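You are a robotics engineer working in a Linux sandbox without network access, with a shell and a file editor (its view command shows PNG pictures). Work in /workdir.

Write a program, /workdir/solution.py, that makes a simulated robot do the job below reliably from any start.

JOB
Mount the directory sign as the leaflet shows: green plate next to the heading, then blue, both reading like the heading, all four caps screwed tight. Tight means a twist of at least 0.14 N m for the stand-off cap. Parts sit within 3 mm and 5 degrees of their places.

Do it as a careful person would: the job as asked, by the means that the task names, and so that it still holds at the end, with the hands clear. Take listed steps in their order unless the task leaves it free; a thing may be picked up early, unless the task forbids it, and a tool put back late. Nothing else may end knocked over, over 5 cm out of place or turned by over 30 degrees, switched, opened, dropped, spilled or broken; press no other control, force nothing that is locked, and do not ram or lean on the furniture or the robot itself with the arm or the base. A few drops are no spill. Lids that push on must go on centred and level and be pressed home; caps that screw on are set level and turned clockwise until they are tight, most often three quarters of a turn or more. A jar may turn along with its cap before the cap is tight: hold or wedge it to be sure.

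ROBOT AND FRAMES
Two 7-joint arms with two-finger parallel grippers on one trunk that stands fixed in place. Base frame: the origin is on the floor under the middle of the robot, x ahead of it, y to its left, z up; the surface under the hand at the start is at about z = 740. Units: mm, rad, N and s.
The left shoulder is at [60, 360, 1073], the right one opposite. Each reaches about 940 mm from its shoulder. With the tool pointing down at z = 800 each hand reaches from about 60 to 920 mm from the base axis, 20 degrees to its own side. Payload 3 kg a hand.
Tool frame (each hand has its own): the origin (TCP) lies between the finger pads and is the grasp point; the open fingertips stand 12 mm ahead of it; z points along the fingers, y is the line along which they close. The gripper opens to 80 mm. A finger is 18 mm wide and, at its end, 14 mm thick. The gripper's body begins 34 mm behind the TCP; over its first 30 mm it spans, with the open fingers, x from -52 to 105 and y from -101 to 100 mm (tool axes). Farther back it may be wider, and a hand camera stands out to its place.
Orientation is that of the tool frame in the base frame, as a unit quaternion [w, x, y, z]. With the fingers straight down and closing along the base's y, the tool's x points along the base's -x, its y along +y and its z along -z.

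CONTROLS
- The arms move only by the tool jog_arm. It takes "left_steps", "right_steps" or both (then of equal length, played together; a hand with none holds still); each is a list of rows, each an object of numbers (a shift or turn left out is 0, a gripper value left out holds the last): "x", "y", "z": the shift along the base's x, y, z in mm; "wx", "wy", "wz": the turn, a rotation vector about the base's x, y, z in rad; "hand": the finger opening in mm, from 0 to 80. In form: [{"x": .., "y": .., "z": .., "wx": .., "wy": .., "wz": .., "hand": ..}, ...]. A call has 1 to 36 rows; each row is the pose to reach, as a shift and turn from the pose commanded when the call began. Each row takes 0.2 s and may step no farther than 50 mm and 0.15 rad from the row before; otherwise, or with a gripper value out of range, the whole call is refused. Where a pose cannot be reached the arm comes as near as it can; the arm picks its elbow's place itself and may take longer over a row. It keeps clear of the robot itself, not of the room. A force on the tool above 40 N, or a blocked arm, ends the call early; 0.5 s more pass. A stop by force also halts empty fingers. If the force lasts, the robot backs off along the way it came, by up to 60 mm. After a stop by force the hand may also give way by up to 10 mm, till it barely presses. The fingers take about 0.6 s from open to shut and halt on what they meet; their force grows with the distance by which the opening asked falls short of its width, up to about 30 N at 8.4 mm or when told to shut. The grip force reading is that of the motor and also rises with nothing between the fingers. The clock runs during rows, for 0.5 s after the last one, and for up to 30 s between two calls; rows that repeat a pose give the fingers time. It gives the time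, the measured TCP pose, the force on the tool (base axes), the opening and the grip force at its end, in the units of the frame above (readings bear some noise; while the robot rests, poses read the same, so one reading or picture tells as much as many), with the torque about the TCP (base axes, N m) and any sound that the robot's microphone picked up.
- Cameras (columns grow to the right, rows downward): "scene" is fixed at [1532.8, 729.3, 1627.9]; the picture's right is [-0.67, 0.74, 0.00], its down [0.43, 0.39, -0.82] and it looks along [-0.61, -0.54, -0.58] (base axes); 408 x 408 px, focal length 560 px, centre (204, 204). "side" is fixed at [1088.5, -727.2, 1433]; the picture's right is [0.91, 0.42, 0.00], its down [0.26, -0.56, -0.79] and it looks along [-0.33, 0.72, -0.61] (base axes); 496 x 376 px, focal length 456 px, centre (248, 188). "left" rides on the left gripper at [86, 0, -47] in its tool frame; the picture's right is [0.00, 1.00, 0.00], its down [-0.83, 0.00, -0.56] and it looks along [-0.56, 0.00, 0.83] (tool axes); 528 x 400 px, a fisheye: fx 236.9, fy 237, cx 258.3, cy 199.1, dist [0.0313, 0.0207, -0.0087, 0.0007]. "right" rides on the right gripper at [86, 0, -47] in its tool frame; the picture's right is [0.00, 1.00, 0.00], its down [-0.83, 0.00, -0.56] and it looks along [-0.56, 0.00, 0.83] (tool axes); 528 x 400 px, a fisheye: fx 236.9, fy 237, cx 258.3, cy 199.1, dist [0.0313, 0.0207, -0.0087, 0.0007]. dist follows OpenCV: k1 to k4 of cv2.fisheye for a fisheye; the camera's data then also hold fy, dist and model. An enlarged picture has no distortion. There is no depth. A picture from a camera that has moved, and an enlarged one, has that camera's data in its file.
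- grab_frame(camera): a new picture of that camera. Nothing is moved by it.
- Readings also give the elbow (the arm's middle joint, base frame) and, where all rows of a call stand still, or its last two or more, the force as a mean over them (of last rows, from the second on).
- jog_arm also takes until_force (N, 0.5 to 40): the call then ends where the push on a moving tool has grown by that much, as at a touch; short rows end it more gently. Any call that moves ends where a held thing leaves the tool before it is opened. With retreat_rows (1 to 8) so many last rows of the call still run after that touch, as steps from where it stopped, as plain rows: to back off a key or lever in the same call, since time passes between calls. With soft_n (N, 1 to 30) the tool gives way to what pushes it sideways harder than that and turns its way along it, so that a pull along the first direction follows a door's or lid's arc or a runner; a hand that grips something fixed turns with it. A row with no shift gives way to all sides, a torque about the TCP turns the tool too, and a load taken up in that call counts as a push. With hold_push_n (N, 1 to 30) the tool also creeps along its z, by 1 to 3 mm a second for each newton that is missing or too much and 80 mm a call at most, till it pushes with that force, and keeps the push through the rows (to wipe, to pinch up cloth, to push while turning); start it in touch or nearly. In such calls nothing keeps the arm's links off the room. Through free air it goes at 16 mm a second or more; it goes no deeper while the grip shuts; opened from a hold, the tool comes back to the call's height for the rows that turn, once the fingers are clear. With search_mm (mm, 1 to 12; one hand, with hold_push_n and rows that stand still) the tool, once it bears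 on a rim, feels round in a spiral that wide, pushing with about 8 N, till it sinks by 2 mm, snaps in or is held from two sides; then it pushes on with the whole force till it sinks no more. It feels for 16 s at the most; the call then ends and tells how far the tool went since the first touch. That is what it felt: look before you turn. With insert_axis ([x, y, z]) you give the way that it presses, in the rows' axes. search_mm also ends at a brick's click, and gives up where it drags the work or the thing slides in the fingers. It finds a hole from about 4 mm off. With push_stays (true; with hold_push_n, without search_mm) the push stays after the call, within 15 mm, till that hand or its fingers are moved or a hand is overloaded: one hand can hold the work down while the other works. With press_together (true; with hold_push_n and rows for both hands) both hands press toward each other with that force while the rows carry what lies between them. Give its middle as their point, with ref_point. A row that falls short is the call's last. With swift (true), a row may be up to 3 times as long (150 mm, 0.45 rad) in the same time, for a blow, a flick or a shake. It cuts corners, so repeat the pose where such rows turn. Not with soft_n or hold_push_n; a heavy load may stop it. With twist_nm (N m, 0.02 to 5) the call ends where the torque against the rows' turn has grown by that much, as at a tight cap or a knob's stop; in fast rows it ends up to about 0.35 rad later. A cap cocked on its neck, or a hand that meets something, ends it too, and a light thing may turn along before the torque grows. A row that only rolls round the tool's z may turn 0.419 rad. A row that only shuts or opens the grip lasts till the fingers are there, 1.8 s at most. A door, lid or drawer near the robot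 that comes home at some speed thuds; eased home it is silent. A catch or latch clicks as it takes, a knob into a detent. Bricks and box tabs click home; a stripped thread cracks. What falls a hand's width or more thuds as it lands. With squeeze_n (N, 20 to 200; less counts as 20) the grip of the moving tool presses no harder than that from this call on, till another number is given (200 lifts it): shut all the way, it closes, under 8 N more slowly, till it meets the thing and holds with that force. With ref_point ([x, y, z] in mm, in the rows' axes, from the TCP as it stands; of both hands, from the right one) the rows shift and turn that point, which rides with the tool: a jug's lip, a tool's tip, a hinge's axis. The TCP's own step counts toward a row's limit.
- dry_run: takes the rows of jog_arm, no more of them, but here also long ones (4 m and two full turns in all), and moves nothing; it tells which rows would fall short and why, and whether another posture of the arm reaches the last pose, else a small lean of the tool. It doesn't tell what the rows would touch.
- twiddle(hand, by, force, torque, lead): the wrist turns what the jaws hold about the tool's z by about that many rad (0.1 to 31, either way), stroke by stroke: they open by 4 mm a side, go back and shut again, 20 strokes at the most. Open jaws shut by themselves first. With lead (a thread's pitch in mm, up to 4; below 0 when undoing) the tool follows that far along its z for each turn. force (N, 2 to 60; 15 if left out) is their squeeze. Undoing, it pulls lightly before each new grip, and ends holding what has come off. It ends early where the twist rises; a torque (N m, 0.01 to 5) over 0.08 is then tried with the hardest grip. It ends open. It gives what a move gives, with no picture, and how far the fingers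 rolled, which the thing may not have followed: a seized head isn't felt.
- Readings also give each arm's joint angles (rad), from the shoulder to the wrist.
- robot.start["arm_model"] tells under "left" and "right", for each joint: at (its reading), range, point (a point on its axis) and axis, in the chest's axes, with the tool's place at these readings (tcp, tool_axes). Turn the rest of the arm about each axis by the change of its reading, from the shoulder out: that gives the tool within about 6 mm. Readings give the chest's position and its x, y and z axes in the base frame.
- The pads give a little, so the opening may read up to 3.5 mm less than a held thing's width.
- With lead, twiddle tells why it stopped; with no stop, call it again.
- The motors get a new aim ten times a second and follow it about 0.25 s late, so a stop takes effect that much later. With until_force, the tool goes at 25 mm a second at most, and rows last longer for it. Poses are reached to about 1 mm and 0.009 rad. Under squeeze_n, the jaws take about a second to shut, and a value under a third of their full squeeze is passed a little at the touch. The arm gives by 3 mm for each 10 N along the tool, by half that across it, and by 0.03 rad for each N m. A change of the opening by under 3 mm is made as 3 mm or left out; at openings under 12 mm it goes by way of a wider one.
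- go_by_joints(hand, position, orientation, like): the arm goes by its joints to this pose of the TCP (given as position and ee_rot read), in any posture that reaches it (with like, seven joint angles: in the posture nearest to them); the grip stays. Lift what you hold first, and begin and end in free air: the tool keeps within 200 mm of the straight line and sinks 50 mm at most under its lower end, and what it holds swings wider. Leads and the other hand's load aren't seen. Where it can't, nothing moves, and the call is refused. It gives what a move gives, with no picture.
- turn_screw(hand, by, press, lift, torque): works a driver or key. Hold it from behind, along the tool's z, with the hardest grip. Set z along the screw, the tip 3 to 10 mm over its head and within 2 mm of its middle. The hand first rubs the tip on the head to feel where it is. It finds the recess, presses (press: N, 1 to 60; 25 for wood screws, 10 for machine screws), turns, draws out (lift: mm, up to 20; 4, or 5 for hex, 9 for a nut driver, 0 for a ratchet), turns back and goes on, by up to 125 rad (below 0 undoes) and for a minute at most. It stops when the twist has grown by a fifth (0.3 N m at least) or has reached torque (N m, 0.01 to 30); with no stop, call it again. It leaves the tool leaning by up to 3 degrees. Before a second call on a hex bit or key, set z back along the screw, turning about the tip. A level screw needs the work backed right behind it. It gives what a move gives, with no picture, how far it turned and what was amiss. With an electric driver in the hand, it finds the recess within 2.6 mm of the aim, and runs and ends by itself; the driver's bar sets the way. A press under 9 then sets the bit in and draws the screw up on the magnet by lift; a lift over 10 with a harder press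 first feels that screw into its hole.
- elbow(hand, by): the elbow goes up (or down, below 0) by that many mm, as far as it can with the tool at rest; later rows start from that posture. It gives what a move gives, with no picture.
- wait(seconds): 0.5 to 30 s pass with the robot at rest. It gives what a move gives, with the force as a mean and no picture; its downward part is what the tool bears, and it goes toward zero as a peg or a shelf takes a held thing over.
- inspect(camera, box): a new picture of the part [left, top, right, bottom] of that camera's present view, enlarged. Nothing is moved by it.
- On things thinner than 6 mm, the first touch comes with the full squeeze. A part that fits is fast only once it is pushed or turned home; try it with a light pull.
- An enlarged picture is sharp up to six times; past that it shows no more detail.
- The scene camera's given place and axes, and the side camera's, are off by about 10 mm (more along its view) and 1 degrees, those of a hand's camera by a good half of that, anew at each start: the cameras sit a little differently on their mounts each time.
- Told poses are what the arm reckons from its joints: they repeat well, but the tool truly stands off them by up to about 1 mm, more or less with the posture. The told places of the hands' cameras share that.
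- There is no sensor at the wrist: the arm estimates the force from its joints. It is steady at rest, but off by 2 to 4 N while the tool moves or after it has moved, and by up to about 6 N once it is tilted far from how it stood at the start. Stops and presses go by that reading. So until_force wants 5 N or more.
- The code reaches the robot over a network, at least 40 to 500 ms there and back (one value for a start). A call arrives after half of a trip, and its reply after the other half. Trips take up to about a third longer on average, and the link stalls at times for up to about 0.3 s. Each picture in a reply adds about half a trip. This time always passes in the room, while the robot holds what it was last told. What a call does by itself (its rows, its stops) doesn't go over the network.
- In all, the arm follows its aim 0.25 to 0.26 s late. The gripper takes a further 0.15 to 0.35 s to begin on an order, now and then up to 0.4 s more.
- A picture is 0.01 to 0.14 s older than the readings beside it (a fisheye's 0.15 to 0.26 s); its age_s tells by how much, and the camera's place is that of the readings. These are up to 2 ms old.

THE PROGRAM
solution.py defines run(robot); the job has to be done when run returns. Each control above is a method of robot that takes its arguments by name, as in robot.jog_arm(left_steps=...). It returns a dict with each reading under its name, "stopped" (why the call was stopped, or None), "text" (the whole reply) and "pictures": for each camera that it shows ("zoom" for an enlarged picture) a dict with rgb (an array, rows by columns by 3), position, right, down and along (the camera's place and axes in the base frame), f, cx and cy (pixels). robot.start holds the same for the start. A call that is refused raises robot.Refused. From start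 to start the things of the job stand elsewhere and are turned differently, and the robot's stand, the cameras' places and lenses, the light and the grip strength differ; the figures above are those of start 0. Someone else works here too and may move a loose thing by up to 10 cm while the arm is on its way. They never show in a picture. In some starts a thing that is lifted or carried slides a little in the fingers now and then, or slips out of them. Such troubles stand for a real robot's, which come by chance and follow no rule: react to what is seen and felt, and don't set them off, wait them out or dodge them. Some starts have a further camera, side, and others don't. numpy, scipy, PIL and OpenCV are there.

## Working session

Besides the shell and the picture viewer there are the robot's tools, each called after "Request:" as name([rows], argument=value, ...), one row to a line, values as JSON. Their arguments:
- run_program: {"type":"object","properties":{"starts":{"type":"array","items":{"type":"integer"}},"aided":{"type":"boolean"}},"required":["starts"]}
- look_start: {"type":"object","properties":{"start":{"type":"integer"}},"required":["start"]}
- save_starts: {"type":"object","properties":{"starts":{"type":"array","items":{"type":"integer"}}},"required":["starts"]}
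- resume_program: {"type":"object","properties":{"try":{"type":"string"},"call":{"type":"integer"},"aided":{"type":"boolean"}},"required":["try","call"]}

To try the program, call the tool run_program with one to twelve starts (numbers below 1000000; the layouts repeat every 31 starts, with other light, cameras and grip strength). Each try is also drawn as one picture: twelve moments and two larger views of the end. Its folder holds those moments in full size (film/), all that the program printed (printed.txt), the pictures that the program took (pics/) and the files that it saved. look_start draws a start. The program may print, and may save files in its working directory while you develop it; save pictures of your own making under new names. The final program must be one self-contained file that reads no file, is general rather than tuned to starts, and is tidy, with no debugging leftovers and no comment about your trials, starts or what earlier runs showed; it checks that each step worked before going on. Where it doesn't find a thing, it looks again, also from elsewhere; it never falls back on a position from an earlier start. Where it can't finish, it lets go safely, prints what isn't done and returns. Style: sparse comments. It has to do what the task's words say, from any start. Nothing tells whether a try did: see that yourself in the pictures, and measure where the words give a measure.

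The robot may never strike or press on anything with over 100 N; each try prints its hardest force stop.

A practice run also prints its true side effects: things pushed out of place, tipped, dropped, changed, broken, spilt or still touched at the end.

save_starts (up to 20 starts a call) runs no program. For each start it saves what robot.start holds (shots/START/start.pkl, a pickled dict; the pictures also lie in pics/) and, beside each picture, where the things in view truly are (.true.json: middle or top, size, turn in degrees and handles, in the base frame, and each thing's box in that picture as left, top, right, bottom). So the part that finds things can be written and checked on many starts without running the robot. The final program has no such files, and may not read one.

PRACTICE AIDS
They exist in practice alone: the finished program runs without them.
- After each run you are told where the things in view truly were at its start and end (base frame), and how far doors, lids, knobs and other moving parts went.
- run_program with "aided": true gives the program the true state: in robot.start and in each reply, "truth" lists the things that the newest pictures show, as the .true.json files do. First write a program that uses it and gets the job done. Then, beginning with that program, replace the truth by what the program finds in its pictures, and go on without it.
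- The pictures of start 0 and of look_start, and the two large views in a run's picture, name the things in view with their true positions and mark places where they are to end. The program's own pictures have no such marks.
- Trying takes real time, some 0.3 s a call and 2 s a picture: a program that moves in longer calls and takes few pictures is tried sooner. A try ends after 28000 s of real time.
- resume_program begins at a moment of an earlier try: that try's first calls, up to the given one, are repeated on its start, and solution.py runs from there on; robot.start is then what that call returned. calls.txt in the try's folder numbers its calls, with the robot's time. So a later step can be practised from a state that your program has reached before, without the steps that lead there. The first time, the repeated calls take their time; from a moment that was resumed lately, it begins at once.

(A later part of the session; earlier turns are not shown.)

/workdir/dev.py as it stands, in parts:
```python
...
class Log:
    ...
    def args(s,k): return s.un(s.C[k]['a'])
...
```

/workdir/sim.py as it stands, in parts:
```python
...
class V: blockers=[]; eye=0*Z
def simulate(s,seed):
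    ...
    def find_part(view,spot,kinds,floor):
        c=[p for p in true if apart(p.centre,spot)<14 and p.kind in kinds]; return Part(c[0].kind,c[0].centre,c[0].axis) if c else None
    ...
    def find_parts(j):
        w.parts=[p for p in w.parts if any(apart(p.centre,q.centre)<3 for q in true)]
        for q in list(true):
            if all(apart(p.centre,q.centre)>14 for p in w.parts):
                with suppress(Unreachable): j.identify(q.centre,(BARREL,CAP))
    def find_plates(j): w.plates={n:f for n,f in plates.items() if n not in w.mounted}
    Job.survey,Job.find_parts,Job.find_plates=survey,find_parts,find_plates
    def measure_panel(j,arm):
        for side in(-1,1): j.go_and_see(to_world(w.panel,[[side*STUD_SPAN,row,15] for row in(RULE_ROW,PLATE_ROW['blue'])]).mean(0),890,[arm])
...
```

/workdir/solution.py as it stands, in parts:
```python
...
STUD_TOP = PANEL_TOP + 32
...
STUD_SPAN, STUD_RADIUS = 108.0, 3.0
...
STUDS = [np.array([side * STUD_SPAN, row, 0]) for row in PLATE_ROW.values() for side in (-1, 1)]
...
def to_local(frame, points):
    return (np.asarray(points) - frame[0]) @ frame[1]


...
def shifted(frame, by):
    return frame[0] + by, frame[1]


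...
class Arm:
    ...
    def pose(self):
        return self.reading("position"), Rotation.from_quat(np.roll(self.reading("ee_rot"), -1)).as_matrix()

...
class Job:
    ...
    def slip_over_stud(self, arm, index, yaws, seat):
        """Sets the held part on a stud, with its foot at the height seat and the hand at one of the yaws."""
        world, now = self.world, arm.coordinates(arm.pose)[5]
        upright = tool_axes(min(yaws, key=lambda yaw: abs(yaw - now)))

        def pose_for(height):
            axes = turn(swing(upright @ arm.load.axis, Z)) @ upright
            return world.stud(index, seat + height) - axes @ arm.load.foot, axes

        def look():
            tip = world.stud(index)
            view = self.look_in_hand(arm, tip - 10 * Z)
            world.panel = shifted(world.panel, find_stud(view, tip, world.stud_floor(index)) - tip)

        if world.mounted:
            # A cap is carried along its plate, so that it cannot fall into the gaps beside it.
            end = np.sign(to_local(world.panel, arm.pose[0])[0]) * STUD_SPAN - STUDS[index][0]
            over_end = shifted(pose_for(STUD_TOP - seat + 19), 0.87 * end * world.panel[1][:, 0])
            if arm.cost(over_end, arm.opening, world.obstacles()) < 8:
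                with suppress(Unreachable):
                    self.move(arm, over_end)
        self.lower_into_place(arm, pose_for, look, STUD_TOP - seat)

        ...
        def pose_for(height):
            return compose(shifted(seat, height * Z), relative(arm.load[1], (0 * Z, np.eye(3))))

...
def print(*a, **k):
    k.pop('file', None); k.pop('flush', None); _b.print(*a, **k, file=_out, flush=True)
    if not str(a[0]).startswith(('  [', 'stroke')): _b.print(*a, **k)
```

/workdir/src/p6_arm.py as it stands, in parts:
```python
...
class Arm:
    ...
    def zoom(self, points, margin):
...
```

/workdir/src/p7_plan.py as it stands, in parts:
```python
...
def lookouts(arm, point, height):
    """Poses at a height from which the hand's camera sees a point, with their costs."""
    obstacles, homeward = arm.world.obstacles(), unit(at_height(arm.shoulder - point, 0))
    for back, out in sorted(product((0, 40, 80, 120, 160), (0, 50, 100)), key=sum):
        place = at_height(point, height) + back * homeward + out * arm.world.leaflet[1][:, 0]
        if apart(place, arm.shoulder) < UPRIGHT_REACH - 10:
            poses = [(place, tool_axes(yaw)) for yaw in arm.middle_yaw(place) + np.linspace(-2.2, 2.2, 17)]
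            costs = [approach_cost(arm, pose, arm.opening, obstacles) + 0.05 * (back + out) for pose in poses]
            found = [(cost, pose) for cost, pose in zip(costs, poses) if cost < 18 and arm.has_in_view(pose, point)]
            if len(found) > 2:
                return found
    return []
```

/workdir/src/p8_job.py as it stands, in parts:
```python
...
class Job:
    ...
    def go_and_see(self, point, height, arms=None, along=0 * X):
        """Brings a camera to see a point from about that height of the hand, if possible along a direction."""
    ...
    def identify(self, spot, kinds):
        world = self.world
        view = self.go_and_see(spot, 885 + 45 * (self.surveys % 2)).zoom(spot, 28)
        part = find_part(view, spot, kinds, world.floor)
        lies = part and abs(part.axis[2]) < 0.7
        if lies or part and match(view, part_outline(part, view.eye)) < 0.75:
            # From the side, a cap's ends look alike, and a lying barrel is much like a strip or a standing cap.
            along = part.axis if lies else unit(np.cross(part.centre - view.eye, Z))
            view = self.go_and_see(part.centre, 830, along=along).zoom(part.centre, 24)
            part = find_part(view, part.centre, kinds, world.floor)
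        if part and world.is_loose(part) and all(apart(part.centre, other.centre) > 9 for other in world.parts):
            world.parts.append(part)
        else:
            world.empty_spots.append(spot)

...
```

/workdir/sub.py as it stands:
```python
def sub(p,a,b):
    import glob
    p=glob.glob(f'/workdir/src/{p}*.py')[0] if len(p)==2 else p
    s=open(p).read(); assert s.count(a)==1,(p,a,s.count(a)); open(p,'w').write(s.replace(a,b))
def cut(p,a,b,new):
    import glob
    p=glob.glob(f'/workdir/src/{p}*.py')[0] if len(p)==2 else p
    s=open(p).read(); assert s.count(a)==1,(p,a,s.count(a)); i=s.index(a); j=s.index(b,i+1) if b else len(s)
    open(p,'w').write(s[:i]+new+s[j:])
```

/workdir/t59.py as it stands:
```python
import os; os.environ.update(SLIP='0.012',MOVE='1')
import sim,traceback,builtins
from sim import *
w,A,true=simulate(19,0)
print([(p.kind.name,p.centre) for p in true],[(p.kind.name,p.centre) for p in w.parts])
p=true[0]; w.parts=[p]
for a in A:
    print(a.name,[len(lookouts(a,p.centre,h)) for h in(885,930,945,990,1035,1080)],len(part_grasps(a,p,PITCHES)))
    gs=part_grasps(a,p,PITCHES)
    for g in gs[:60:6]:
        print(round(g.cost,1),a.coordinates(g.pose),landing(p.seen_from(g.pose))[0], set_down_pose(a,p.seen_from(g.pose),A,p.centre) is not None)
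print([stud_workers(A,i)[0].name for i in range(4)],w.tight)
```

View /workdir/runs/025_start19/pics/000_scene.png

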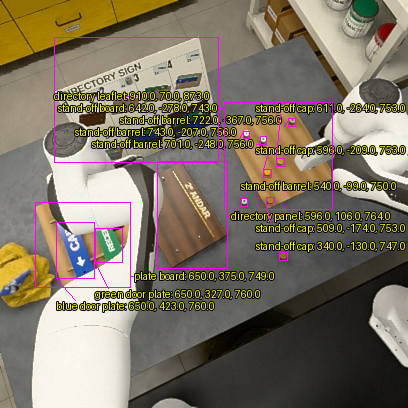

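```bash
cd /workdir && cat > e12.py <<'E'
from sub import *
sub('p8','''            view = self.go_and_see(part.centre, 830, along=along).zoom(part.centre, 24)
            part = find_part(view, part.centre, kinds, world.floor)
''','''            with suppress(Unreachable):
                view = self.go_and_see(part.centre, 830, along=along).zoom(part.centre, 24)
                part = find_part(view, part.centre, kinds, world.floor)
''')
sub('p7','''    for back, out in sorted(product((0, 40, 80, 120, 160), (0, 50, 100)), key=sum):
''','''    for back, out in sorted(product((0, 40, 80, 120, 160, -90), (0, 50, 100)), key=lambda way: abs(way[0]) + way[1]):
''')
sub('p7','''+ 0.05 * (back + out) for pose''','''+ 0.05 * (abs(back) + out) for pose''')
E
python3 e12.py && ./mk d && python3 t59.py 2>&1| head -1 | cut -c1-400; (SEEDS=1 SLIP=0.012 MOVE=1 timeout 560 python3 sim.py $(seq 0 2 30) > o0.txt & SEEDS=1 SLIP=0.012 MOVE=1 timeout 560 python3 sim.py $(seq 1 2 29) > o1.txt; wait); cat o0.txt o1.txt | awk '$3!="ok" || NF>10' | cut -c1-330; cat o0.txt o1.txt | wc -l
```

```text
2082 solution.py
19 0 ok 11s turn 0 sets 3 drags 0 
31
```

```bash
cd /workdir && cat > e13.py <<'E'
from sub import *
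sub('p8','''        if world.mounted:
            # A cap is carried along its plate, so that it cannot fall into the gaps beside it.
            end = np.sign(to_local(world.panel, arm.pose[0])[0]) * STUD_SPAN - STUDS[index][0]
            over_end = shifted(pose_for(STUD_TOP - seat + 19), 0.87 * end * world.panel[1][:, 0])
''','''        side = np.sign(to_local(world.panel, arm.pose[0])[0])
        if world.mounted and side * STUDS[index][0] < 0:
            # A cap is carried along its plate, so that it cannot fall into the gaps beside it.
            over_end = shifted(pose_for(STUD_TOP - seat + 19), side * (2 * STUD_SPAN - 28) * world.panel[1][:, 0])
''')
E
python3 e13.py; ./mk; python3 -m pyflakes solution.py 2>&1 | head; awk 'length>122{print FILENAME": "FNR": "length}' solution.py | head -20; cat > unused.py <<'E'
import ast,re,collections
s=open('solution.py').read(); t=ast.parse(s); names=set()
for n in ast.walk(t):
    if isinstance(n,(ast.FunctionDef,ast.ClassDef)): names.add(n.name)
    if isinstance(n,ast.Name) and isinstance(n.ctx,ast.Store): names.add(n.id)
    if isinstance(n,ast.Attribute) and isinstance(n.ctx,ast.Store): names.add(n.attr)
    if isinstance(n,ast.arg): names.add(n.arg)
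    if isinstance(n,ast.alias): names.add(n.asname or n.name)
c=collections.Counter(re.findall(r'\w+',s))
print([n for n in names if c[n]<2])
for f in ast.walk(t):
    if isinstance(f,ast.FunctionDef):
        st={n.id for n in ast.walk(f) if isinstance(n,ast.Name) and isinstance(n.ctx,ast.Store)}|{a.arg for a in f.args.args}
        ld={n.id for n in ast.walk(f) if isinstance(n,ast.Name) and isinstance(n.ctx,ast.Load)}
        if st-ld-{'_','self'}: print(f.name,st-ld)
E
python3 unused.py; grep -c '#' solution.py; grep -c '"""' solution.py
```

```text
1986 solution.py
python3.13: No module named pyflakes
solution.py: 892: 123
solution.py: 960: 123
[]
22
80
```

```bash
cd /workdir && sed -n '892p;960p' solution.py; ./mk d && python3 sim.py 1 3 | cut -c1-200
```

```text
        return [(self.stud(index, PANEL_TOP + height / 2), radius, height) for index, (radius, height) in enumerate(sizes)]
                          + [to_world(self.plate_seat(name), grid(range(-60, 61, 15), [0], [0])) for name in self.mounted])
2082 solution.py
1 0 ok 6s turn 0 sets 2 drags 0 
3 0 ok 5s turn 0 sets 1 drags 0 
```

Request:
run_program(starts=[121,148,152,129,130,131,134,135,136,138,139,140])

```text
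start 121: the program ran to its end; ended at 1076 s after 563 calls; force stops 0; side effects: none; picture: runs/026_start121/film.png
truly, at the start (base frame, mm): directory panel middle [681.0, 61.0, 764.0], turned -157.0 degrees; stand-off barrel middle [628.0, 265.0, 756.0], turned -28.0 degrees; stand-off barrel middle [737.0, 236.0, 749.0], turned -174.0 degrees; stand-off barrel middle [505.0, 424.0, 756.0], turned 51.0 degrees; stand-off barrel middle [480.0, 379.0, 749.0], turned 85.0 degrees; green door plate middle [650.0, -177.0, 760.0], turned 180.0 degrees; blue door plate middle [650.0, -273.0, 760.0], turned 180.0 degrees; stand-off cap middle [807.0, 270.0, 751.0], turned -121.0 degrees; stand-off cap middle [755.0, 385.0, 753.0], turned 90.0 degrees; stand-off cap middle [714.0, 346.0, 753.0], turned 166.0 degrees; stand-off cap middle [679.0, 421.0, 753.0], turned -50.0 degrees; directory leaflet middle [386.0, 128.0, 873.0], turned 90.0 degrees; stand-off board middle [650.0, 385.0, 743.0], turned 90.0 degrees
truly, at the end (base frame, mm): directory panel middle [680.0, 65.0, 764.0], turned -158.0 degrees; stand-off barrel middle [557.0, 78.0, 767.0], turned 169.0 degrees; stand-off barrel middle [786.0, 89.0, 767.0], turned 89.0 degrees; stand-off barrel middle [586.0, 7.0, 767.0], turned 50.0 degrees; stand-off barrel middle [758.0, 159.0, 767.0], turned 102.0 degrees; green door plate middle [686.0, 49.0, 779.0], turned -158.0 degrees; blue door plate middle [658.0, 119.0, 779.0], turned -158.0 degrees; stand-off cap middle [558.0, 79.0, 789.0], turned -136.0 degrees; stand-off cap middle [758.0, 160.0, 789.0], turned 75.0 degrees; stand-off cap middle [786.0, 89.0, 789.0], turned 165.0 degrees; stand-off cap middle [586.0, 8.0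, 789.0], turned -63.0 degrees; printed yellow t-shirt middle [679.0, -463.0, 772.0], its own corners (two of the hem, then the upper outer ends) [[674.0, -384.0, 741.0], [683.0, -456.0, 741.0], [581.0, -513.0, 741.0], [756.0, -409.0, 741.0]], the middle of its top edge [657.0, -547.0, 745.0], 20% lying open; directory leaflet middle [386.0, 128.0, 873.0], turned 90.0 degrees; stand-off board middle [650.0, 385.0, 743.0], turned 90.0 degrees
Trouble in mounting a barrel: the barrel is not where it was.
Trouble in mounting a barrel: no barrel is found that can be taken.
The sign is mounted.

start 148: the program ran to its end; ended at 1120 s after 603 calls; force stops 0; side effects: none; picture: runs/026_start148/film.png
truly, at the start (base frame, mm): directory panel middle [799.0, -70.0, 764.0], turned 23.0 degrees; stand-off barrel middle [603.0, 265.0, 756.0], turned -53.0 degrees; stand-off barrel middle [599.0, 170.0, 756.0], turned 25.0 degrees; stand-off barrel middle [658.0, 120.0, 756.0], turned 177.0 degrees; stand-off barrel middle [740.0, 299.0, 756.0], turned 120.0 degrees; green door plate middle [700.0, -327.0, 760.0], turned -180.0 degrees; blue door plate middle [700.0, -423.0, 760.0], turned -180.0 degrees; stand-off cap middle [882.0, 194.0, 747.0], turned -96.0 degrees; stand-off cap middle [786.0, 184.0, 753.0], turned -8.0 degrees; stand-off cap middle [758.0, 135.0, 753.0], turned 35.0 degrees; stand-off cap middle [718.0, 240.0, 753.0], turned -109.0 degrees; directory leaflet middle [440.0, -70.0, 873.0], turned 90.0 degrees; plate board middle [700.0, -375.0, 749.0], turned 90.0 degrees; stand-off board middle [700.0, 235.0, 743.0], turned 90.0 degrees
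truly, at the end (base frame, mm): directory panel middle [736.0, -72.0, 764.0], turned -60.0 degrees; stand-off barrel middle [806.0, -157.0, 767.0], turned -81.0 degrees; stand-off barrel middle [632.0, -7.0, 767.0], turned -58.0 degrees; stand-off barrel middle [698.0, 30.0, 767.0], turned 94.0 degrees; stand-off barrel middle [740.0, -195.0, 767.0], turned 80.0 degrees; green door plate middle [752.0, -63.0, 779.0], turned -60.0 degrees; blue door plate middle [686.0, -101.0, 779.0], turned -60.0 degrees; stand-off cap middle [698.0, 30.0, 789.0], turned -106.0 degrees; stand-off cap middle [632.0, -8.0, 789.0], turned -24.0 degrees; stand-off cap middle [740.0, -195.0, 789.0], turned 9.0 degrees; stand-off cap middle [806.0, -157.0, 789.0], turned -133.0 degrees
The sign is mounted.

start 152: the program ran to its end; ended at 781 s after 470 calls; force stops 0; side effects: none; picture: runs/026_start152/film.png
truly, at the start (base frame, mm): directory panel middle [681.0, 61.0, 764.0], turned -157.0 degrees; stand-off barrel middle [628.0, 265.0, 756.0], turned -28.0 degrees; stand-off barrel middle [737.0, 236.0, 749.0], turned -174.0 degrees; stand-off barrel middle [505.0, 424.0, 756.0], turned 51.0 degrees; stand-off barrel middle [480.0, 379.0, 749.0], turned 85.0 degrees; green door plate middle [650.0, -177.0, 760.0], turned 180.0 degrees; blue door plate middle [650.0, -273.0, 760.0], turned 180.0 degrees; stand-off cap middle [807.0, 270.0, 751.0], turned -121.0 degrees; stand-off cap middle [755.0, 385.0, 753.0], turned 90.0 degrees; stand-off cap middle [714.0, 346.0, 753.0], turned 166.0 degrees; stand-off cap middle [679.0, 421.0, 753.0], turned -50.0 degrees; directory leaflet middle [386.0, 128.0, 873.0], turned 90.0 degrees; stand-off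 board middle [650.0, 385.0, 743.0], turned 90.0 degrees; plate board middle [650.0, -225.0, 749.0], turned 90.0 degrees
truly, at the end (base frame, mm): directory panel middle [684.0, 60.0, 764.0], turned -157.0 degrees; stand-off barrel middle [563.0, 72.0, 767.0], turned -18.0 degrees; stand-off barrel middle [791.0, 85.0, 767.0], turned 90.0 degrees; stand-off barrel middle [591.0, 2.0, 767.0], turned 51.0 degrees; stand-off barrel middle [762.0, 155.0, 767.0], turned 103.0 degrees; green door plate middle [691.0, 43.0, 779.0], turned -157.0 degrees; blue door plate middle [663.0, 113.0, 779.0], turned -158.0 degrees; stand-off cap middle [562.0, 72.0, 789.0], turned -135.0 degrees; stand-off cap middle [762.0, 155.0, 789.0], turned 79.0 degrees; stand-off cap middle [791.0, 84.0, 789.0], turned 163.0 degrees; stand-off cap middle [592.0, 2.0, 789.0], turned -65.0 degrees; printed yellow t-shirt middle [679.0, -463.0, 772.0], its own corners (two of the hem, then the upper outer ends) [[674.0, -384.0, 741.0], [683.0, -456.0, 741.0], [581.0, -513.0, 741.0], [756.0, -409.0, 741.0]], the middle of its top edge [657.0, -547.0, 745.0], 20% lying open; directory leaflet middle [386.0, 128.0, 873.0], turned 90.0 degrees; stand-off board middle [650.0, 385.0, 743.0], turned 90.0 degrees
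The sign is mounted.

start 129: the program ran to its end; ended at 900 s after 504 calls; force stops 0; side effects: none; picture: runs/026_start129/film.png
truly, at the start (base frame, mm): directory panel middle [675.0, -11.0, 764.0], turned 18.0 degrees; stand-off barrel middle [562.0, 180.0, 756.0], turned 118.0 degrees; stand-off barrel middle [526.0, 348.0, 756.0], turned -67.0 degrees; stand-off barrel middle [643.0, 291.0, 756.0], turned -32.0 degrees; stand-off barrel middle [533.0, 243.0, 756.0], turned -65.0 degrees; green door plate middle [654.0, -275.0, 760.0], turned -178.0 degrees; blue door plate middle [657.0, -371.0, 760.0], turned -178.0 degrees; stand-off cap middle [797.0, 201.0, 753.0], turned 3.0 degrees; stand-off cap middle [863.0, 172.0, 747.0], turned 27.0 degrees; stand-off cap middle [666.0, 182.0, 753.0], turned -138.0 degrees; stand-off cap middle [695.0, 285.0, 753.0], turned 90.0 degrees; directory leaflet middle [381.0, -21.0, 873.0], turned 89.0 degrees; plate board middle [656.0, -323.0, 749.0], turned 92.0 degrees; stand-off board middle [650.0, 285.0, 743.0], turned 90.0 degrees
truly, at the end (base frame, mm): directory panel middle [650.0, -41.0, 764.0], turned 19.0 degrees; stand-off barrel middle [566.0, -131.0, 767.0], turned 88.0 degrees; stand-off barrel middle [746.0, 12.0, 767.0], turned -62.0 degrees; stand-off barrel middle [542.0, -58.0, 767.0], turned -28.0 degrees; stand-off barrel middle [771.0, -61.0, 767.0], turned -69.0 degrees; green door plate middle [645.0, -23.0, 779.0], turned 19.0 degrees; blue door plate middle [669.0, -96.0, 779.0], turned 19.0 degrees; stand-off cap middle [746.0, 11.0, 789.0], turned -35.0 degrees; stand-off cap middle [567.0, -131.0, 789.0], turned 55.0 degrees; stand-off cap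 middle [771.0, -61.0, 789.0], turned -137.0 degrees; stand-off cap middle [542.0, -59.0, 789.0], turned -17.0 degrees; printed yellow t-shirt middle [679.0, -563.0, 772.0], its own corners (two of the hem, then the upper outer ends) [[674.0, -484.0, 741.0], [683.0, -556.0, 741.0], [581.0, -613.0, 741.0], [756.0, -509.0, 741.0]], the middle of its top edge [657.0, -647.0, 745.0], 20% lying open; plate board middle [656.0, -323.0, 749.0], turned 92.0 degrees; stand-off board middle [650.0, 285.0, 743.0], turned 90.0 degrees
The sign is mounted.

start 130: the program ran to its end; ended at 1216 s after 589 calls; force stops 0; side effects: none; picture: runs/026_start130/film.png
truly, at the start (base frame, mm): directory panel middle [724.0, 61.0, 764.0], turned 10.0 degrees; stand-off barrel middle [566.0, 439.0, 756.0], turned 110.0 degrees; stand-off barrel middle [523.0, 312.0, 756.0], turned -148.0 degrees; stand-off barrel middle [588.0, 273.0, 756.0], turned 32.0 degrees; stand-off barrel middle [627.0, 421.0, 756.0], turned -98.0 degrees; green door plate middle [654.0, -173.0, 760.0], turned 180.0 degrees; blue door plate middle [653.0, -269.0, 760.0], turned 180.0 degrees; stand-off cap middle [802.0, 310.0, 753.0], turned 154.0 degrees; stand-off cap middle [747.0, 333.0, 753.0], turned 87.0 degrees; stand-off cap middle [706.0, 291.0, 753.0], turned 164.0 degrees; stand-off cap middle [688.0, 469.0, 753.0], turned -75.0 degrees; plate board middle [654.0, -221.0, 749.0], turned 90.0 degrees; stand-off board middle [658.0, 384.0, 743.0], turned 89.0 degrees; directory leaflet middle [388.0, 99.0, 873.0], turned 90.0 degrees
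truly, at the end (base frame, mm): directory panel middle [668.0, 83.0, 764.0], turned 38.0 degrees; stand-off barrel middle [742.0, 164.0, 767.0], turned 134.0 degrees; stand-off barrel middle [789.0, 104.0, 767.0], turned -144.0 degrees; stand-off barrel middle [572.0, 30.0, 767.0], turned 58.0 degrees; stand-off barrel middle [619.0, -29.0, 767.0], turned -77.0 degrees; green door plate middle [656.0, 98.0, 779.0], turned 38.0 degrees; blue door plate middle [703.0, 38.0, 779.0], turned 38.0 degrees; stand-off cap middle [742.0, 164.0, 789.0], turned 135.0 degrees; stand-off cap middle [618.0, -29.0, 789.0], turned 75.0 degrees; stand-off cap middle [789.0, 104.0, 789.0], turned 156.0 degrees; stand-off cap middle [572.0, 31.0, 789.0], turned -94.0 degrees; printed yellow t-shirt middle [679.0, -463.0, 772.0], its own corners (two of the hem, then the upper outer ends) [[675.0, -384.0, 741.0], [683.0, -456.0, 741.0], [581.0, -512.0, 741.0], [756.0, -408.0, 741.0]], the middle of its top edge [657.0, -547.0, 745.0], 20% lying open; stand-off board middle [658.0, 384.0, 743.0], turned 89.0 degrees; directory leaflet middle [388.0, 99.0, 873.0], turned 90.0 degrees
Trouble in mounting a barrel: what was held has slipped out.
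Trouble in mounting a barrel: what was held has slipped out.
Trouble in screwing on a cap: the cap is not where it was.
The sign is mounted.

start 131: the program ran to its end; ended at 951 s after 492 calls; force stops 0; side effects: none; picture: runs/026_start131/film.png
truly, at the start (base frame, mm): directory panel middle [634.0, 83.0, 764.0], turned 81.0 degrees; stand-off barrel middle [521.0, 437.0, 756.0], turned 169.0 degrees; stand-off barrel middle [513.0, 384.0, 756.0], turned -89.0 degrees; stand-off barrel middle [592.0, 312.0, 756.0], turned 75.0 degrees; stand-off barrel middle [713.0, 382.0, 756.0], turned -38.0 degrees; green door plate middle [650.0, -177.0, 760.0], turned 180.0 degrees; blue door plate middle [650.0, -273.0, 760.0], turned 180.0 degrees; stand-off cap middle [780.0, 328.0, 753.0], turned -92.0 degrees; stand-off cap middle [811.0, 374.0, 751.0], turned 124.0 degrees; stand-off cap middle [699.0, 325.0, 753.0], turned 90.0 degrees; stand-off cap middle [669.0, 439.0, 753.0], turned 13.0 degrees; directory leaflet middle [382.0, 182.0, 873.0], turned 89.0 degrees; plate board middle [650.0, -225.0, 749.0], turned 90.0 degrees; stand-off board middle [653.0, 394.0, 743.0], turned 90.0 degrees
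truly, at the end (base frame, mm): directory panel middle [634.0, 85.0, 764.0], turned 81.0 degrees; stand-off barrel middle [708.0, 183.0, 767.0], turned 167.0 degrees; stand-off barrel middle [674.0, -30.0, 767.0], turned -88.0 degrees; stand-off barrel middle [632.0, 194.0, 767.0], turned 70.0 degrees; stand-off barrel middle [600.0, -19.0, 767.0], turned -23.0 degrees; green door plate middle [617.0, 87.0, 779.0], turned 81.0 degrees; blue door plate middle [691.0, 76.0, 779.0], turned 81.0 degrees; stand-off cap middle [707.0, 183.0, 789.0], turned -102.0 degrees; stand-off cap middle [632.0, 194.0, 789.0], turned 120.0 degrees; stand-off cap middle [674.0, -31.0, 789.0], turned 77.0 degrees; stand-off cap middle [599.0, -19.0, 789.0], turned 7.0 degrees; directory leaflet middle [382.0, 182.0, 873.0], turned 89.0 degrees; printed yellow t-shirt middle [679.0, -463.0, 772.0], its own corners (two of the hem, then the upper outer ends) [[674.0, -384.0, 741.0], [683.0, -456.0, 741.0], [581.0, -513.0, 741.0], [756.0, -409.0, 741.0]], the middle of its top edge [657.0, -547.0, 745.0], 20% lying open; stand-off board middle [653.0, 394.0, 743.0], turned 90.0 degrees
Trouble in mounting a barrel: the barrel is not where it was.
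Trouble in screwing on a cap: what was held has slipped out.
The sign is mounted.

start 134: the program ran to its end; ended at 1205 s after 619 calls; force stops 0; side effects: none; picture: runs/026_start134/film.png
truly, at the start (base frame, mm): directory panel middle [755.0, -71.0, 764.0], turned -15.0 degrees; stand-off barrel middle [427.0, 212.0, 750.0], turned 13.0 degrees; stand-off barrel middle [597.0, 269.0, 756.0], turned -30.0 degrees; stand-off barrel middle [571.0, 140.0, 756.0], turned -17.0 degrees; stand-off barrel middle [615.0, 197.0, 756.0], turned 52.0 degrees; green door plate middle [650.0, -327.0, 760.0], turned 180.0 degrees; blue door plate middle [650.0, -423.0, 760.0], turned 180.0 degrees; stand-off cap middle [867.0, 172.0, 747.0], turned 96.0 degrees; stand-off cap middle [778.0, 214.0, 753.0], turned 176.0 degrees; stand-off cap middle [697.0, 140.0, 753.0], turned 67.0 degrees; stand-off cap middle [713.0, 203.0, 753.0], turned 59.0 degrees; directory leaflet middle [390.0, -70.0, 873.0], turned 90.0 degrees; stand-off board middle [650.0, 235.0, 743.0], turned 90.0 degrees; plate board middle [650.0, -375.0, 749.0], turned 90.0 degrees
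truly, at the end (base frame, mm): directory panel middle [687.0, -146.0, 764.0], turned 1.0 degrees; stand-off barrel middle [796.0, -127.0, 767.0], turned 7.0 degrees; stand-off barrel middle [796.0, -203.0, 767.0], turned -36.0 degrees; stand-off barrel middle [580.0, -128.0, 767.0], turned -8.0 degrees; stand-off barrel middle [579.0, -205.0, 767.0], turned 64.0 degrees; green door plate middle [688.0, -128.0, 779.0], turned 1.0 degrees; blue door plate middle [688.0, -204.0, 779.0], turned 1.0 degrees; stand-off cap middle [580.0, -205.0, 789.0], turned 78.0 degrees; stand-off cap middle [579.0, -129.0, 789.0], turned 162.0 degrees; stand-off cap middle [795.0, -126.0, 789.0], turned 64.0 degrees; stand-off cap middle [796.0, -202.0, 789.0], turned 49.0 degrees; plate board middle [650.0, -375.0, 749.0], turned 90.0 degrees; printed yellow t-shirt middle [679.0, -613.0, 772.0], its own corners (two of the hem, then the upper outer ends) [[674.0, -534.0, 741.0], [683.0, -606.0, 741.0], [581.0, -663.0, 741.0], [756.0, -559.0, 741.0]], the middle of its top edge [657.0, -697.0, 745.0], 20% lying open
Trouble in mounting a barrel: the barrel is not where it was.
Trouble in mounting a barrel: what was held has slipped out.
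Trouble in mounting the green plate: what was held has slipped out.
The sign is mounted.

start 135: the program ran to its end; ended at 825 s after 442 calls; force stops 0; side effects: none; picture: runs/026_start135/film.png
truly, at the start (base frame, mm): directory panel middle [552.0, 116.0, 764.0], turned 172.0 degrees; stand-off barrel middle [777.0, -191.0, 756.0], turned -7.0 degrees; stand-off barrel middle [613.0, -292.0, 756.0], turned -43.0 degrees; stand-off barrel middle [671.0, -329.0, 756.0], turned 92.0 degrees; stand-off barrel middle [792.0, -249.0, 756.0], turned 45.0 degrees; green door plate middle [650.0, 327.0, 760.0], turned 0.0 degrees; blue door plate middle [650.0, 423.0, 760.0], turned 0.0 degrees; stand-off cap middle [533.0, -135.0, 753.0], turned -135.0 degrees; stand-off cap middle [342.0, -129.0, 747.0], turned 84.0 degrees; stand-off cap middle [581.0, -170.0, 753.0], turned 39.0 degrees; stand-off cap middle [625.0, -210.0, 753.0], turned 2.0 degrees; stand-off board middle [650.0, -235.0, 743.0], turned -90.0 degrees; plate board middle [650.0, 375.0, 749.0], turned -90.0 degrees; directory leaflet middle [919.0, 73.0, 873.0], turned -88.0 degrees
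truly, at the end (base frame, mm): directory panel middle [546.0, 117.0, 764.0], turned 172.0 degrees; stand-off barrel middle [447.0, 189.0, 767.0], turned -12.0 degrees; stand-off barrel middle [437.0, 114.0, 767.0], turned -37.0 degrees; stand-off barrel middle [661.0, 160.0, 767.0], turned 85.0 degrees; stand-off barrel middle [651.0, 84.0, 767.0], turned 40.0 degrees; green door plate middle [543.0, 99.0, 779.0], turned 172.0 degrees; blue door plate middle [554.0, 174.0, 779.0], turned 172.0 degrees; stand-off cap middle [651.0, 85.0, 789.0], turned -71.0 degrees; stand-off cap middle [447.0, 189.0, 789.0], turned 82.0 degrees; stand-off cap middle [661.0, 160.0, 789.0], turned 25.0 degrees; stand-off cap middle [437.0, 113.0, 789.0], turned 31.0 degrees; printed yellow t-shirt middle [621.0, 613.0, 772.0], its own corners (two of the hem, then the upper outer ends) [[625.0, 534.0, 741.0], [617.0, 606.0, 741.0], [719.0, 662.0, 741.0], [544.0, 558.0, 741.0]], the middle of its top edge [643.0, 697.0, 745.0], 20% lying open; plate board middle [650.0, 375.0, 749.0], turned -90.0 degrees
The sign is mounted.

start 136: the program ran to its end; ended at 1063 s after 503 calls; force stops 0; side effects: none; picture: runs/026_start136/film.png
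truly, at the start (base frame, mm): directory panel middle [747.0, -105.0, 764.0], turned -9.0 degrees; stand-off barrel middle [697.0, 194.0, 756.0], turned -39.0 degrees; stand-off barrel middle [574.0, 333.0, 756.0], turned -63.0 degrees; stand-off barrel middle [511.0, 234.0, 756.0], turned 81.0 degrees; stand-off barrel middle [615.0, 282.0, 756.0], turned 154.0 degrees; green door plate middle [650.0, -327.0, 760.0], turned 180.0 degrees; blue door plate middle [650.0, -423.0, 760.0], turned 180.0 degrees; stand-off cap middle [795.0, 173.0, 753.0], turned -169.0 degrees; stand-off cap middle [871.0, 206.0, 747.0], turned -163.0 degrees; stand-off cap middle [713.0, 139.0, 753.0], turned 116.0 degrees; stand-off cap middle [671.0, 304.0, 753.0], turned -170.0 degrees; directory leaflet middle [390.0, -70.0, 873.0], turned 90.0 degrees; stand-off board middle [650.0, 235.0, 743.0], turned 90.0 degrees; plate board middle [650.0, -375.0, 749.0], turned 90.0 degrees
truly, at the end (base frame, mm): directory panel middle [685.0, -122.0, 764.0], turned 4.0 degrees; stand-off barrel middle [582.0, -188.0, 767.0], turned -20.0 degrees; stand-off barrel middle [792.0, -95.0, 767.0], turned -73.0 degrees; stand-off barrel middle [797.0, -172.0, 767.0], turned 82.0 degrees; stand-off barrel middle [575.0, -111.0, 767.0], turned 170.0 degrees; green door plate middle [685.0, -104.0, 779.0], turned 4.0 degrees; blue door plate middle [690.0, -180.0, 779.0], turned 4.0 degrees; stand-off cap middle [576.0, -111.0, 789.0], turned 179.0 degrees; stand-off cap middle [582.0, -187.0, 789.0], turned -179.0 degrees; stand-off cap middle [792.0, -96.0, 789.0], turned 113.0 degrees; stand-off cap middle [797.0, -172.0, 789.0], turned -178.0 degrees; plate board middle [650.0, -375.0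, 749.0], turned 90.0 degrees; printed yellow t-shirt middle [679.0, -613.0, 772.0], its own corners (two of the hem, then the upper outer ends) [[674.0, -534.0, 741.0], [683.0, -606.0, 741.0], [581.0, -663.0, 741.0], [756.0, -559.0, 741.0]], the middle of its top edge [657.0, -697.0, 745.0], 20% lying open
The sign is mounted.

start 138: the program ran to its end; ended at 875 s after 465 calls; force stops 0; side effects: none; picture: runs/026_start138/film.png
truly, at the start (base frame, mm): directory panel middle [592.0, 76.0, 764.0], turned 19.0 degrees; stand-off barrel middle [580.0, -154.0, 756.0], turned 125.0 degrees; stand-off barrel middle [696.0, -133.0, 756.0], turned -59.0 degrees; stand-off barrel middle [663.0, -212.0, 756.0], turned 2.0 degrees; stand-off barrel middle [810.0, -255.0, 753.0], turned 26.0 degrees; green door plate middle [650.0, 327.0, 760.0], turned 0.0 degrees; blue door plate middle [650.0, 423.0, 760.0], turned 0.0 degrees; stand-off cap middle [493.0, -189.0, 751.0], turned -44.0 degrees; stand-off cap middle [490.0, -233.0, 750.0], turned -4.0 degrees; stand-off cap middle [629.0, -102.0, 750.0], turned 156.0 degrees; stand-off cap middle [594.0, -209.0, 753.0], turned -173.0 degrees; plate board middle [650.0, 375.0, 749.0], turned -90.0 degrees; stand-off board middle [650.0, -235.0, 743.0], turned -90.0 degrees; directory leaflet middle [910.0, 70.0, 873.0], turned -90.0 degrees; printed yellow t-shirt middle [621.0, 613.0, 772.0], its own corners (two of the hem, then the upper outer ends) [[625.0, 534.0, 741.0], [617.0, 606.0, 741.0], [719.0, 662.0, 741.0], [544.0, 558.0, 741.0]], the middle of its top edge [643.0, 697.0, 745.0], 20% lying open
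truly, at the end (base frame, mm): directory panel middle [591.0, 73.0, 764.0], turned 19.0 degrees; stand-off barrel middle [483.0, 55.0, 767.0], turned 128.0 degrees; stand-off barrel middle [509.0, -17.0, 767.0], turned -63.0 degrees; stand-off barrel middle [687.0, 126.0, 767.0], turned 6.0 degrees; stand-off barrel middle [713.0, 54.0, 767.0], turned 28.0 degrees; green door plate middle [585.0, 90.0, 779.0], turned 19.0 degrees; blue door plate middle [611.0, 18.0, 779.0], turned 19.0 degrees; stand-off cap middle [483.0, 55.0, 789.0], turned -12.0 degrees; stand-off cap middle [508.0, -17.0, 789.0], turned 7.0 degrees; stand-off cap middle [687.0, 126.0, 789.0], turned 148.0 degrees; stand-off cap middle [712.0, 54.0, 789.0], turned 175.0 degrees; printed yellow t-shirt middle [621.0, 613.0, 772.0], its own corners (two of the hem, then the upper outer ends) [[625.0, 534.0, 741.0], [617.0, 606.0, 741.0], [719.0, 662.0, 741.0], [544.0, 558.0, 741.0]], the middle of its top edge [643.0, 697.0, 745.0], 20% lying open; plate board middle [650.0, 375.0, 749.0], turned -90.0 degrees
The sign is mounted.

start 139: the program ran to its end; ended at 1038 s after 507 calls; force stops 0; side effects: none; picture: runs/026_start139/film.png
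truly, at the start (base frame, mm): directory panel middle [679.0, -94.0, 764.0], turned 90.0 degrees; stand-off barrel middle [575.0, 165.0, 756.0], turned -10.0 degrees; stand-off barrel middle [654.0, 312.0, 756.0], turned 122.0 degrees; stand-off barrel middle [518.0, 128.0, 756.0], turned -35.0 degrees; stand-off barrel middle [477.0, 271.0, 749.0], turned -92.0 degrees; green door plate middle [650.0, -327.0, 760.0], turned 180.0 degrees; blue door plate middle [650.0, -423.0, 760.0], turned 180.0 degrees; stand-off cap middle [856.0, 133.0, 747.0], turned 15.0 degrees; stand-off cap middle [809.0, 200.0, 750.0], turned -28.0 degrees; stand-off cap middle [695.0, 102.0, 750.0], turned 141.0 degrees; stand-off cap middle [690.0, 208.0, 753.0], turned 0.0 degrees; directory leaflet middle [390.0, -70.0, 873.0], turned 90.0 degrees; stand-off board middle [650.0, 235.0, 743.0], turned 90.0 degrees; plate board middle [650.0, -375.0, 749.0], turned 90.0 degrees
truly, at the end (base frame, mm): directory panel middle [677.0, -92.0, 764.0], turned 90.0 degrees; stand-off barrel middle [659.0, -200.0, 767.0], turned -7.0 degrees; stand-off barrel middle [659.0, 16.0, 767.0], turned 118.0 degrees; stand-off barrel middle [735.0, -200.0, 767.0], turned -33.0 degrees; stand-off barrel middle [735.0, 16.0, 767.0], turned 68.0 degrees; green door plate middle [659.0, -92.0, 779.0], turned 90.0 degrees; blue door plate middle [735.0, -93.0, 779.0], turned 90.0 degrees; stand-off cap middle [659.0, -200.0, 789.0], turned -38.0 degrees; stand-off cap middle [659.0, 16.0, 789.0], turned -45.0 degrees; stand-off cap middle [735.0, -200.0, 789.0], turned 130.0 degrees; stand-off cap middle [735.0, 16.0, 789.0], turned -12.0 degrees; plate board middle [650.0, -375.0, 749.0], turned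 90.0 degrees; printed yellow t-shirt middle [679.0, -613.0, 772.0], its own corners (two of the hem, then the upper outer ends) [[674.0, -534.0, 741.0], [683.0, -606.0, 741.0], [581.0, -663.0, 741.0], [756.0, -559.0, 741.0]], the middle of its top edge [657.0, -697.0, 745.0], 20% lying open
The sign is mounted.

start 140: the program ran to its end; ended at 739 s after 415 calls; force stops 0; side effects: none; picture: runs/026_start140/film.png
truly, at the start (base frame, mm): directory panel middle [597.0, 44.0, 764.0], turned 171.0 degrees; stand-off barrel middle [640.0, -288.0, 756.0], turned 115.0 degrees; stand-off barrel middle [675.0, -339.0, 756.0], turned -58.0 degrees; stand-off barrel middle [690.0, -379.0, 756.0], turned 79.0 degrees; stand-off barrel middle [830.0, -367.0, 756.0], turned 3.0 degrees; green door plate middle [699.0, 263.0, 760.0], turned 0.0 degrees; blue door plate middle [698.0, 359.0, 760.0], turned 0.0 degrees; stand-off cap middle [553.0, -201.0, 753.0], turned -25.0 degrees; stand-off cap middle [481.0, -162.0, 747.0], turned -2.0 degrees; stand-off cap middle [644.0, -162.0, 753.0], turned -5.0 degrees; stand-off cap middle [681.0, -258.0, 753.0], turned 87.0 degrees; stand-off board middle [700.0, -285.0, 743.0], turned -90.0 degrees; plate board middle [699.0, 311.0, 749.0], turned -90.0 degrees
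truly, at the end (base frame, mm): directory panel middle [601.0, 43.0, 764.0], turned 171.0 degrees; stand-off barrel middle [503.0, 118.0, 767.0], turned 120.0 degrees; stand-off barrel middle [491.0, 42.0, 767.0], turned -40.0 degrees; stand-off barrel middle [716.0, 84.0, 767.0], turned 74.0 degrees; stand-off barrel middle [705.0, 9.0, 767.0], turned 7.0 degrees; green door plate middle [597.0, 26.0, 779.0], turned 171.0 degrees; blue door plate middle [610.0, 101.0, 779.0], turned 171.0 degrees; stand-off cap middle [705.0, 9.0, 789.0], turned 26.0 degrees; stand-off cap middle [717.0, 84.0, 789.0], turned -12.0 degrees; stand-off cap middle [491.0, 42.0, 789.0], turned -13.0 degrees; stand-off cap middle [503.0, 117.0, 789.0], turned 108.0 degrees; printed yellow t-shirt middle [671.0, 563.0, 772.0], its own corners (two of the hem, then the upper outer ends) [[675.0, 484.0, 741.0], [667.0, 556.0, 741.0], [769.0, 612.0, 741.0], [594.0, 508.0, 741.0]], the middle of its top edge [693.0, 647.0, 745.0], 20% lying open
The sign is mounted.
```

```bash
cd /workdir; grep -v stroke runs/026_start121/trace.txt | grep -n "find_part\|Trouble\|find_blobs" | cut -c1-170 | head -50; grep -h "DRAG\|find_panel" runs/026_start148/trace.txt | cut -c1-170
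```

```text
11:  [37 t77] #10 find_blobs [0, 1, 2, 3, 4, 5] [(716, 350), (755, 386), (677, 416), (812, 272), (482, 383), (737, 239), (785, 494), (629, 266), (509, 491), (500, 419), (
12:  [39 t97] #11 find_part [18] barrel [627.99 265.93 756.  ] tilt 0.0 m 0.85  (0.4s)
13:  [40 t97] #12 find_part [19] None (0.4s)
14:  [41 t97] #13 find_part [20] cap [713.68 347.   753.  ] tilt 0.0 m 0.79  (0.4s)
15:  [42 t97] #14 find_part [21] cap [678.78 421.76 753.  ] tilt 0.0 m 0.88  (0.4s)
16:  [44 t103] #15 find_part [22] cap [754.86 386.13 753.  ] tilt 0.0 m 0.85  (0.4s)
17:  [45 t103] #16 find_part [23] None (0.4s)
18:  [46 t103] #17 find_part [24] cap [806.33 271.62 750.83] tilt 24.2 m 0.85  (0.4s)
19:  [48 t108] #18 find_part [25] barrel [504.87 424.98 756.  ] tilt 0.0 m 0.82  (0.4s)
20:  [49 t108] #19 find_part [26] cap [482.56 380.78 750.85] tilt 90.0 m 0.67  (0.4s)
21:  [51 t115] #20 find_part [27] barrel [480.27 380.53 749.5 ] tilt 90.0 m 0.84  (0.4s)
22:  [53 t118] #21 find_part [28] None (0.4s)
23:  [55 t124] #22 find_part [29] None (0.4s)
24:  [57 t127] #23 find_part [30] None (0.4s)
25:  [61 t137] #24 find_part [31] None (0.3s)
26:  [63 t141] #25 find_part [32] None (0.4s)
27:  [64 t141] #26 find_part [33] None (0.3s)
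28:  [67 t151] #27 find_part [34] None (0.3s)
29:  [68 t151] #28 find_part [35] None (0.3s)
30:  [70 t155] #29 find_part [36] None (0.3s)
31:  [72 t160] #30 find_part [37] None (0.3s)
32:  [76 t170] #31 find_part [38] None (0.3s)
33:  [77 t170] #32 find_part [39] None (0.3s)
34:  [80 t180] #33 find_part [40] barrel [627.82 265.86 756.  ] tilt 0.0 m 0.88  (0.3s)
41:  [95 t208] #36 find_part [43] barrel [505.46 425.25 756.  ] tilt 0.0 m 0.93  (0.2s)
46:  [105 t224] #38 find_part [45] barrel [529.04 426.6  756.  ] tilt 0.0 m 0.92  (0.2s)
47:  [107 t227] #39 find_part [46] barrel [528.52 426.21 756.  ] tilt 0.0 m 0.90  (0.2s)
54:  [121 t255] #42 find_part [49] None (0.2s)
55:Trouble in mounting a barrel: the barrel is not where it was.
64:  [139 t293] #50 find_blobs [50, 51, 52, 53, 54, 55] [(716, 350), (680, 422), (755, 386), (812, 272), (482, 383), (731, 254), (491, 323), (494, 491), (311, -88), (785,
65:  [141 t300] #51 find_part [57] None (0.3s)
66:  [143 t305] #52 find_part [58] barrel [479.58 380.11 749.5 ] tilt 90.0 m 0.85  (0.3s)
67:  [146 t314] #53 find_part [59] barrel [480.92 380.42 749.5 ] tilt 90.0 m 0.85  (0.4s)
68:  [148 t317] #54 find_part [60] None (0.4s)
69:  [152 t329] #55 find_part [61] None (0.3s)
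70:  [155 t337] #56 find_part [62] None (0.3s)
71:  [157 t341] #57 find_part [63] None (0.3s)
72:  [159 t344] #58 find_part [64] None (0.3s)
73:  [162 t351] #59 find_part [65] barrel [586.57   5.08 768.73] tilt 4.4 m 0.77  (0.3s)
74:  [163 t351] #60 find_part [66] None (0.4s)
75:  [165 t355] #61 find_part [67] None (0.4s)
76:  [168 t363] #62 find_part [68] None (0.4s)
77:  [170 t368] #63 find_part [69] None (0.4s)
78:  [172 t371] #64 find_part [70] None (0.4s)
79:  [175 t380] #65 find_part [71] barrel [479.93 379.92 749.5 ] tilt 90.0 m 0.69  (0.3s)
84:  [187 t404] #67 find_part [73] barrel [528.3  414.27 756.  ] tilt 0.0 m 0.89  (0.3s)
85:  [189 t407] #68 find_part [74] barrel [527.86 414.96 756.  ] tilt 0.0 m 0.88  (0.3s)
92:Trouble in mounting a barrel: no barrel is found that can be taken.
101:  [217 t461] #78 find_blobs [77, 78, 79, 80, 81, 82] [(716, 347), (677, 413), (755, 386), (812, 275), (746, 254), (488, 323), (785, 479), (506, 419), (722, 242), (590
102:  [220 t476] #79 find_part [84] None (0.4s)
  [14 t20] #0 find_panel [0, 1, 2, 3, 4, 5] [802.17 -62.82 756.8 ] yaw 22.72 tilt 0.0  (2.3s)
  [89 t176] DRAG [1, 3, 'green', 'blue', 3, 1, 2, 0] right 2 [-135.23   36.23    0.  ] tilt 0.3 expect (693.1-69.9j) 0.4
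  [110 t212] #29 find_panel [36, 37, 38, 39, 40, 41] [699.28 -72.9  756.8 ] yaw -2.42 tilt 0.0  (1.8s)
  [110 t212] DRAG [1, 3, 'green', 'blue', 3, 1, 2, 0] right 3 [  0. -60.   0.] tilt 0.0 expect (711.2-116.2j) -12.0
  [132 t259] #33 find_panel [43, 44, 45, 46, 47, 48] [ 714.08 -112.87  756.8 ] yaw -14.53 tilt 0.0  (1.9s)
  [132 t259] DRAG [1, 3, 'green', 'blue', 3, 1, 2, 0] right 0 [84.85 84.85  0.  ] tilt 0.0 expect (774.6-62.6j) -36.8
  [155 t312] #37 find_panel [50, 51, 52, 53, 54, 55] [770.1  -65.33 756.8 ] yaw -39.92 tilt 0.0  (2.2s)
  [155 t312] DRAG [1, 3, 'green', 'blue', 3, 1, 2, 0] left 0 [17.32 10.    0.  ] tilt 0.0 expect (781.8-59.8j) -43.7
  [178 t358] #41 find_panel [57, 58, 59, 60, 61, 62] [781.47 -59.64 756.8 ] yaw -43.85 tilt 0.0  (2.2s)
  [178 t358] DRAG [1, 3, 'green', 'blue', 3, 1, 2, 0] right 3 [-77.27 -20.71   0.  ] tilt 0.0 expect (736.8-74.5j) -59.4
  [199 t405] #45 find_panel [64, 65, 66, 67, 68, 69] [738.08 -74.62 756.8 ] yaw -59.87 tilt 0.0  (2.3s)
```

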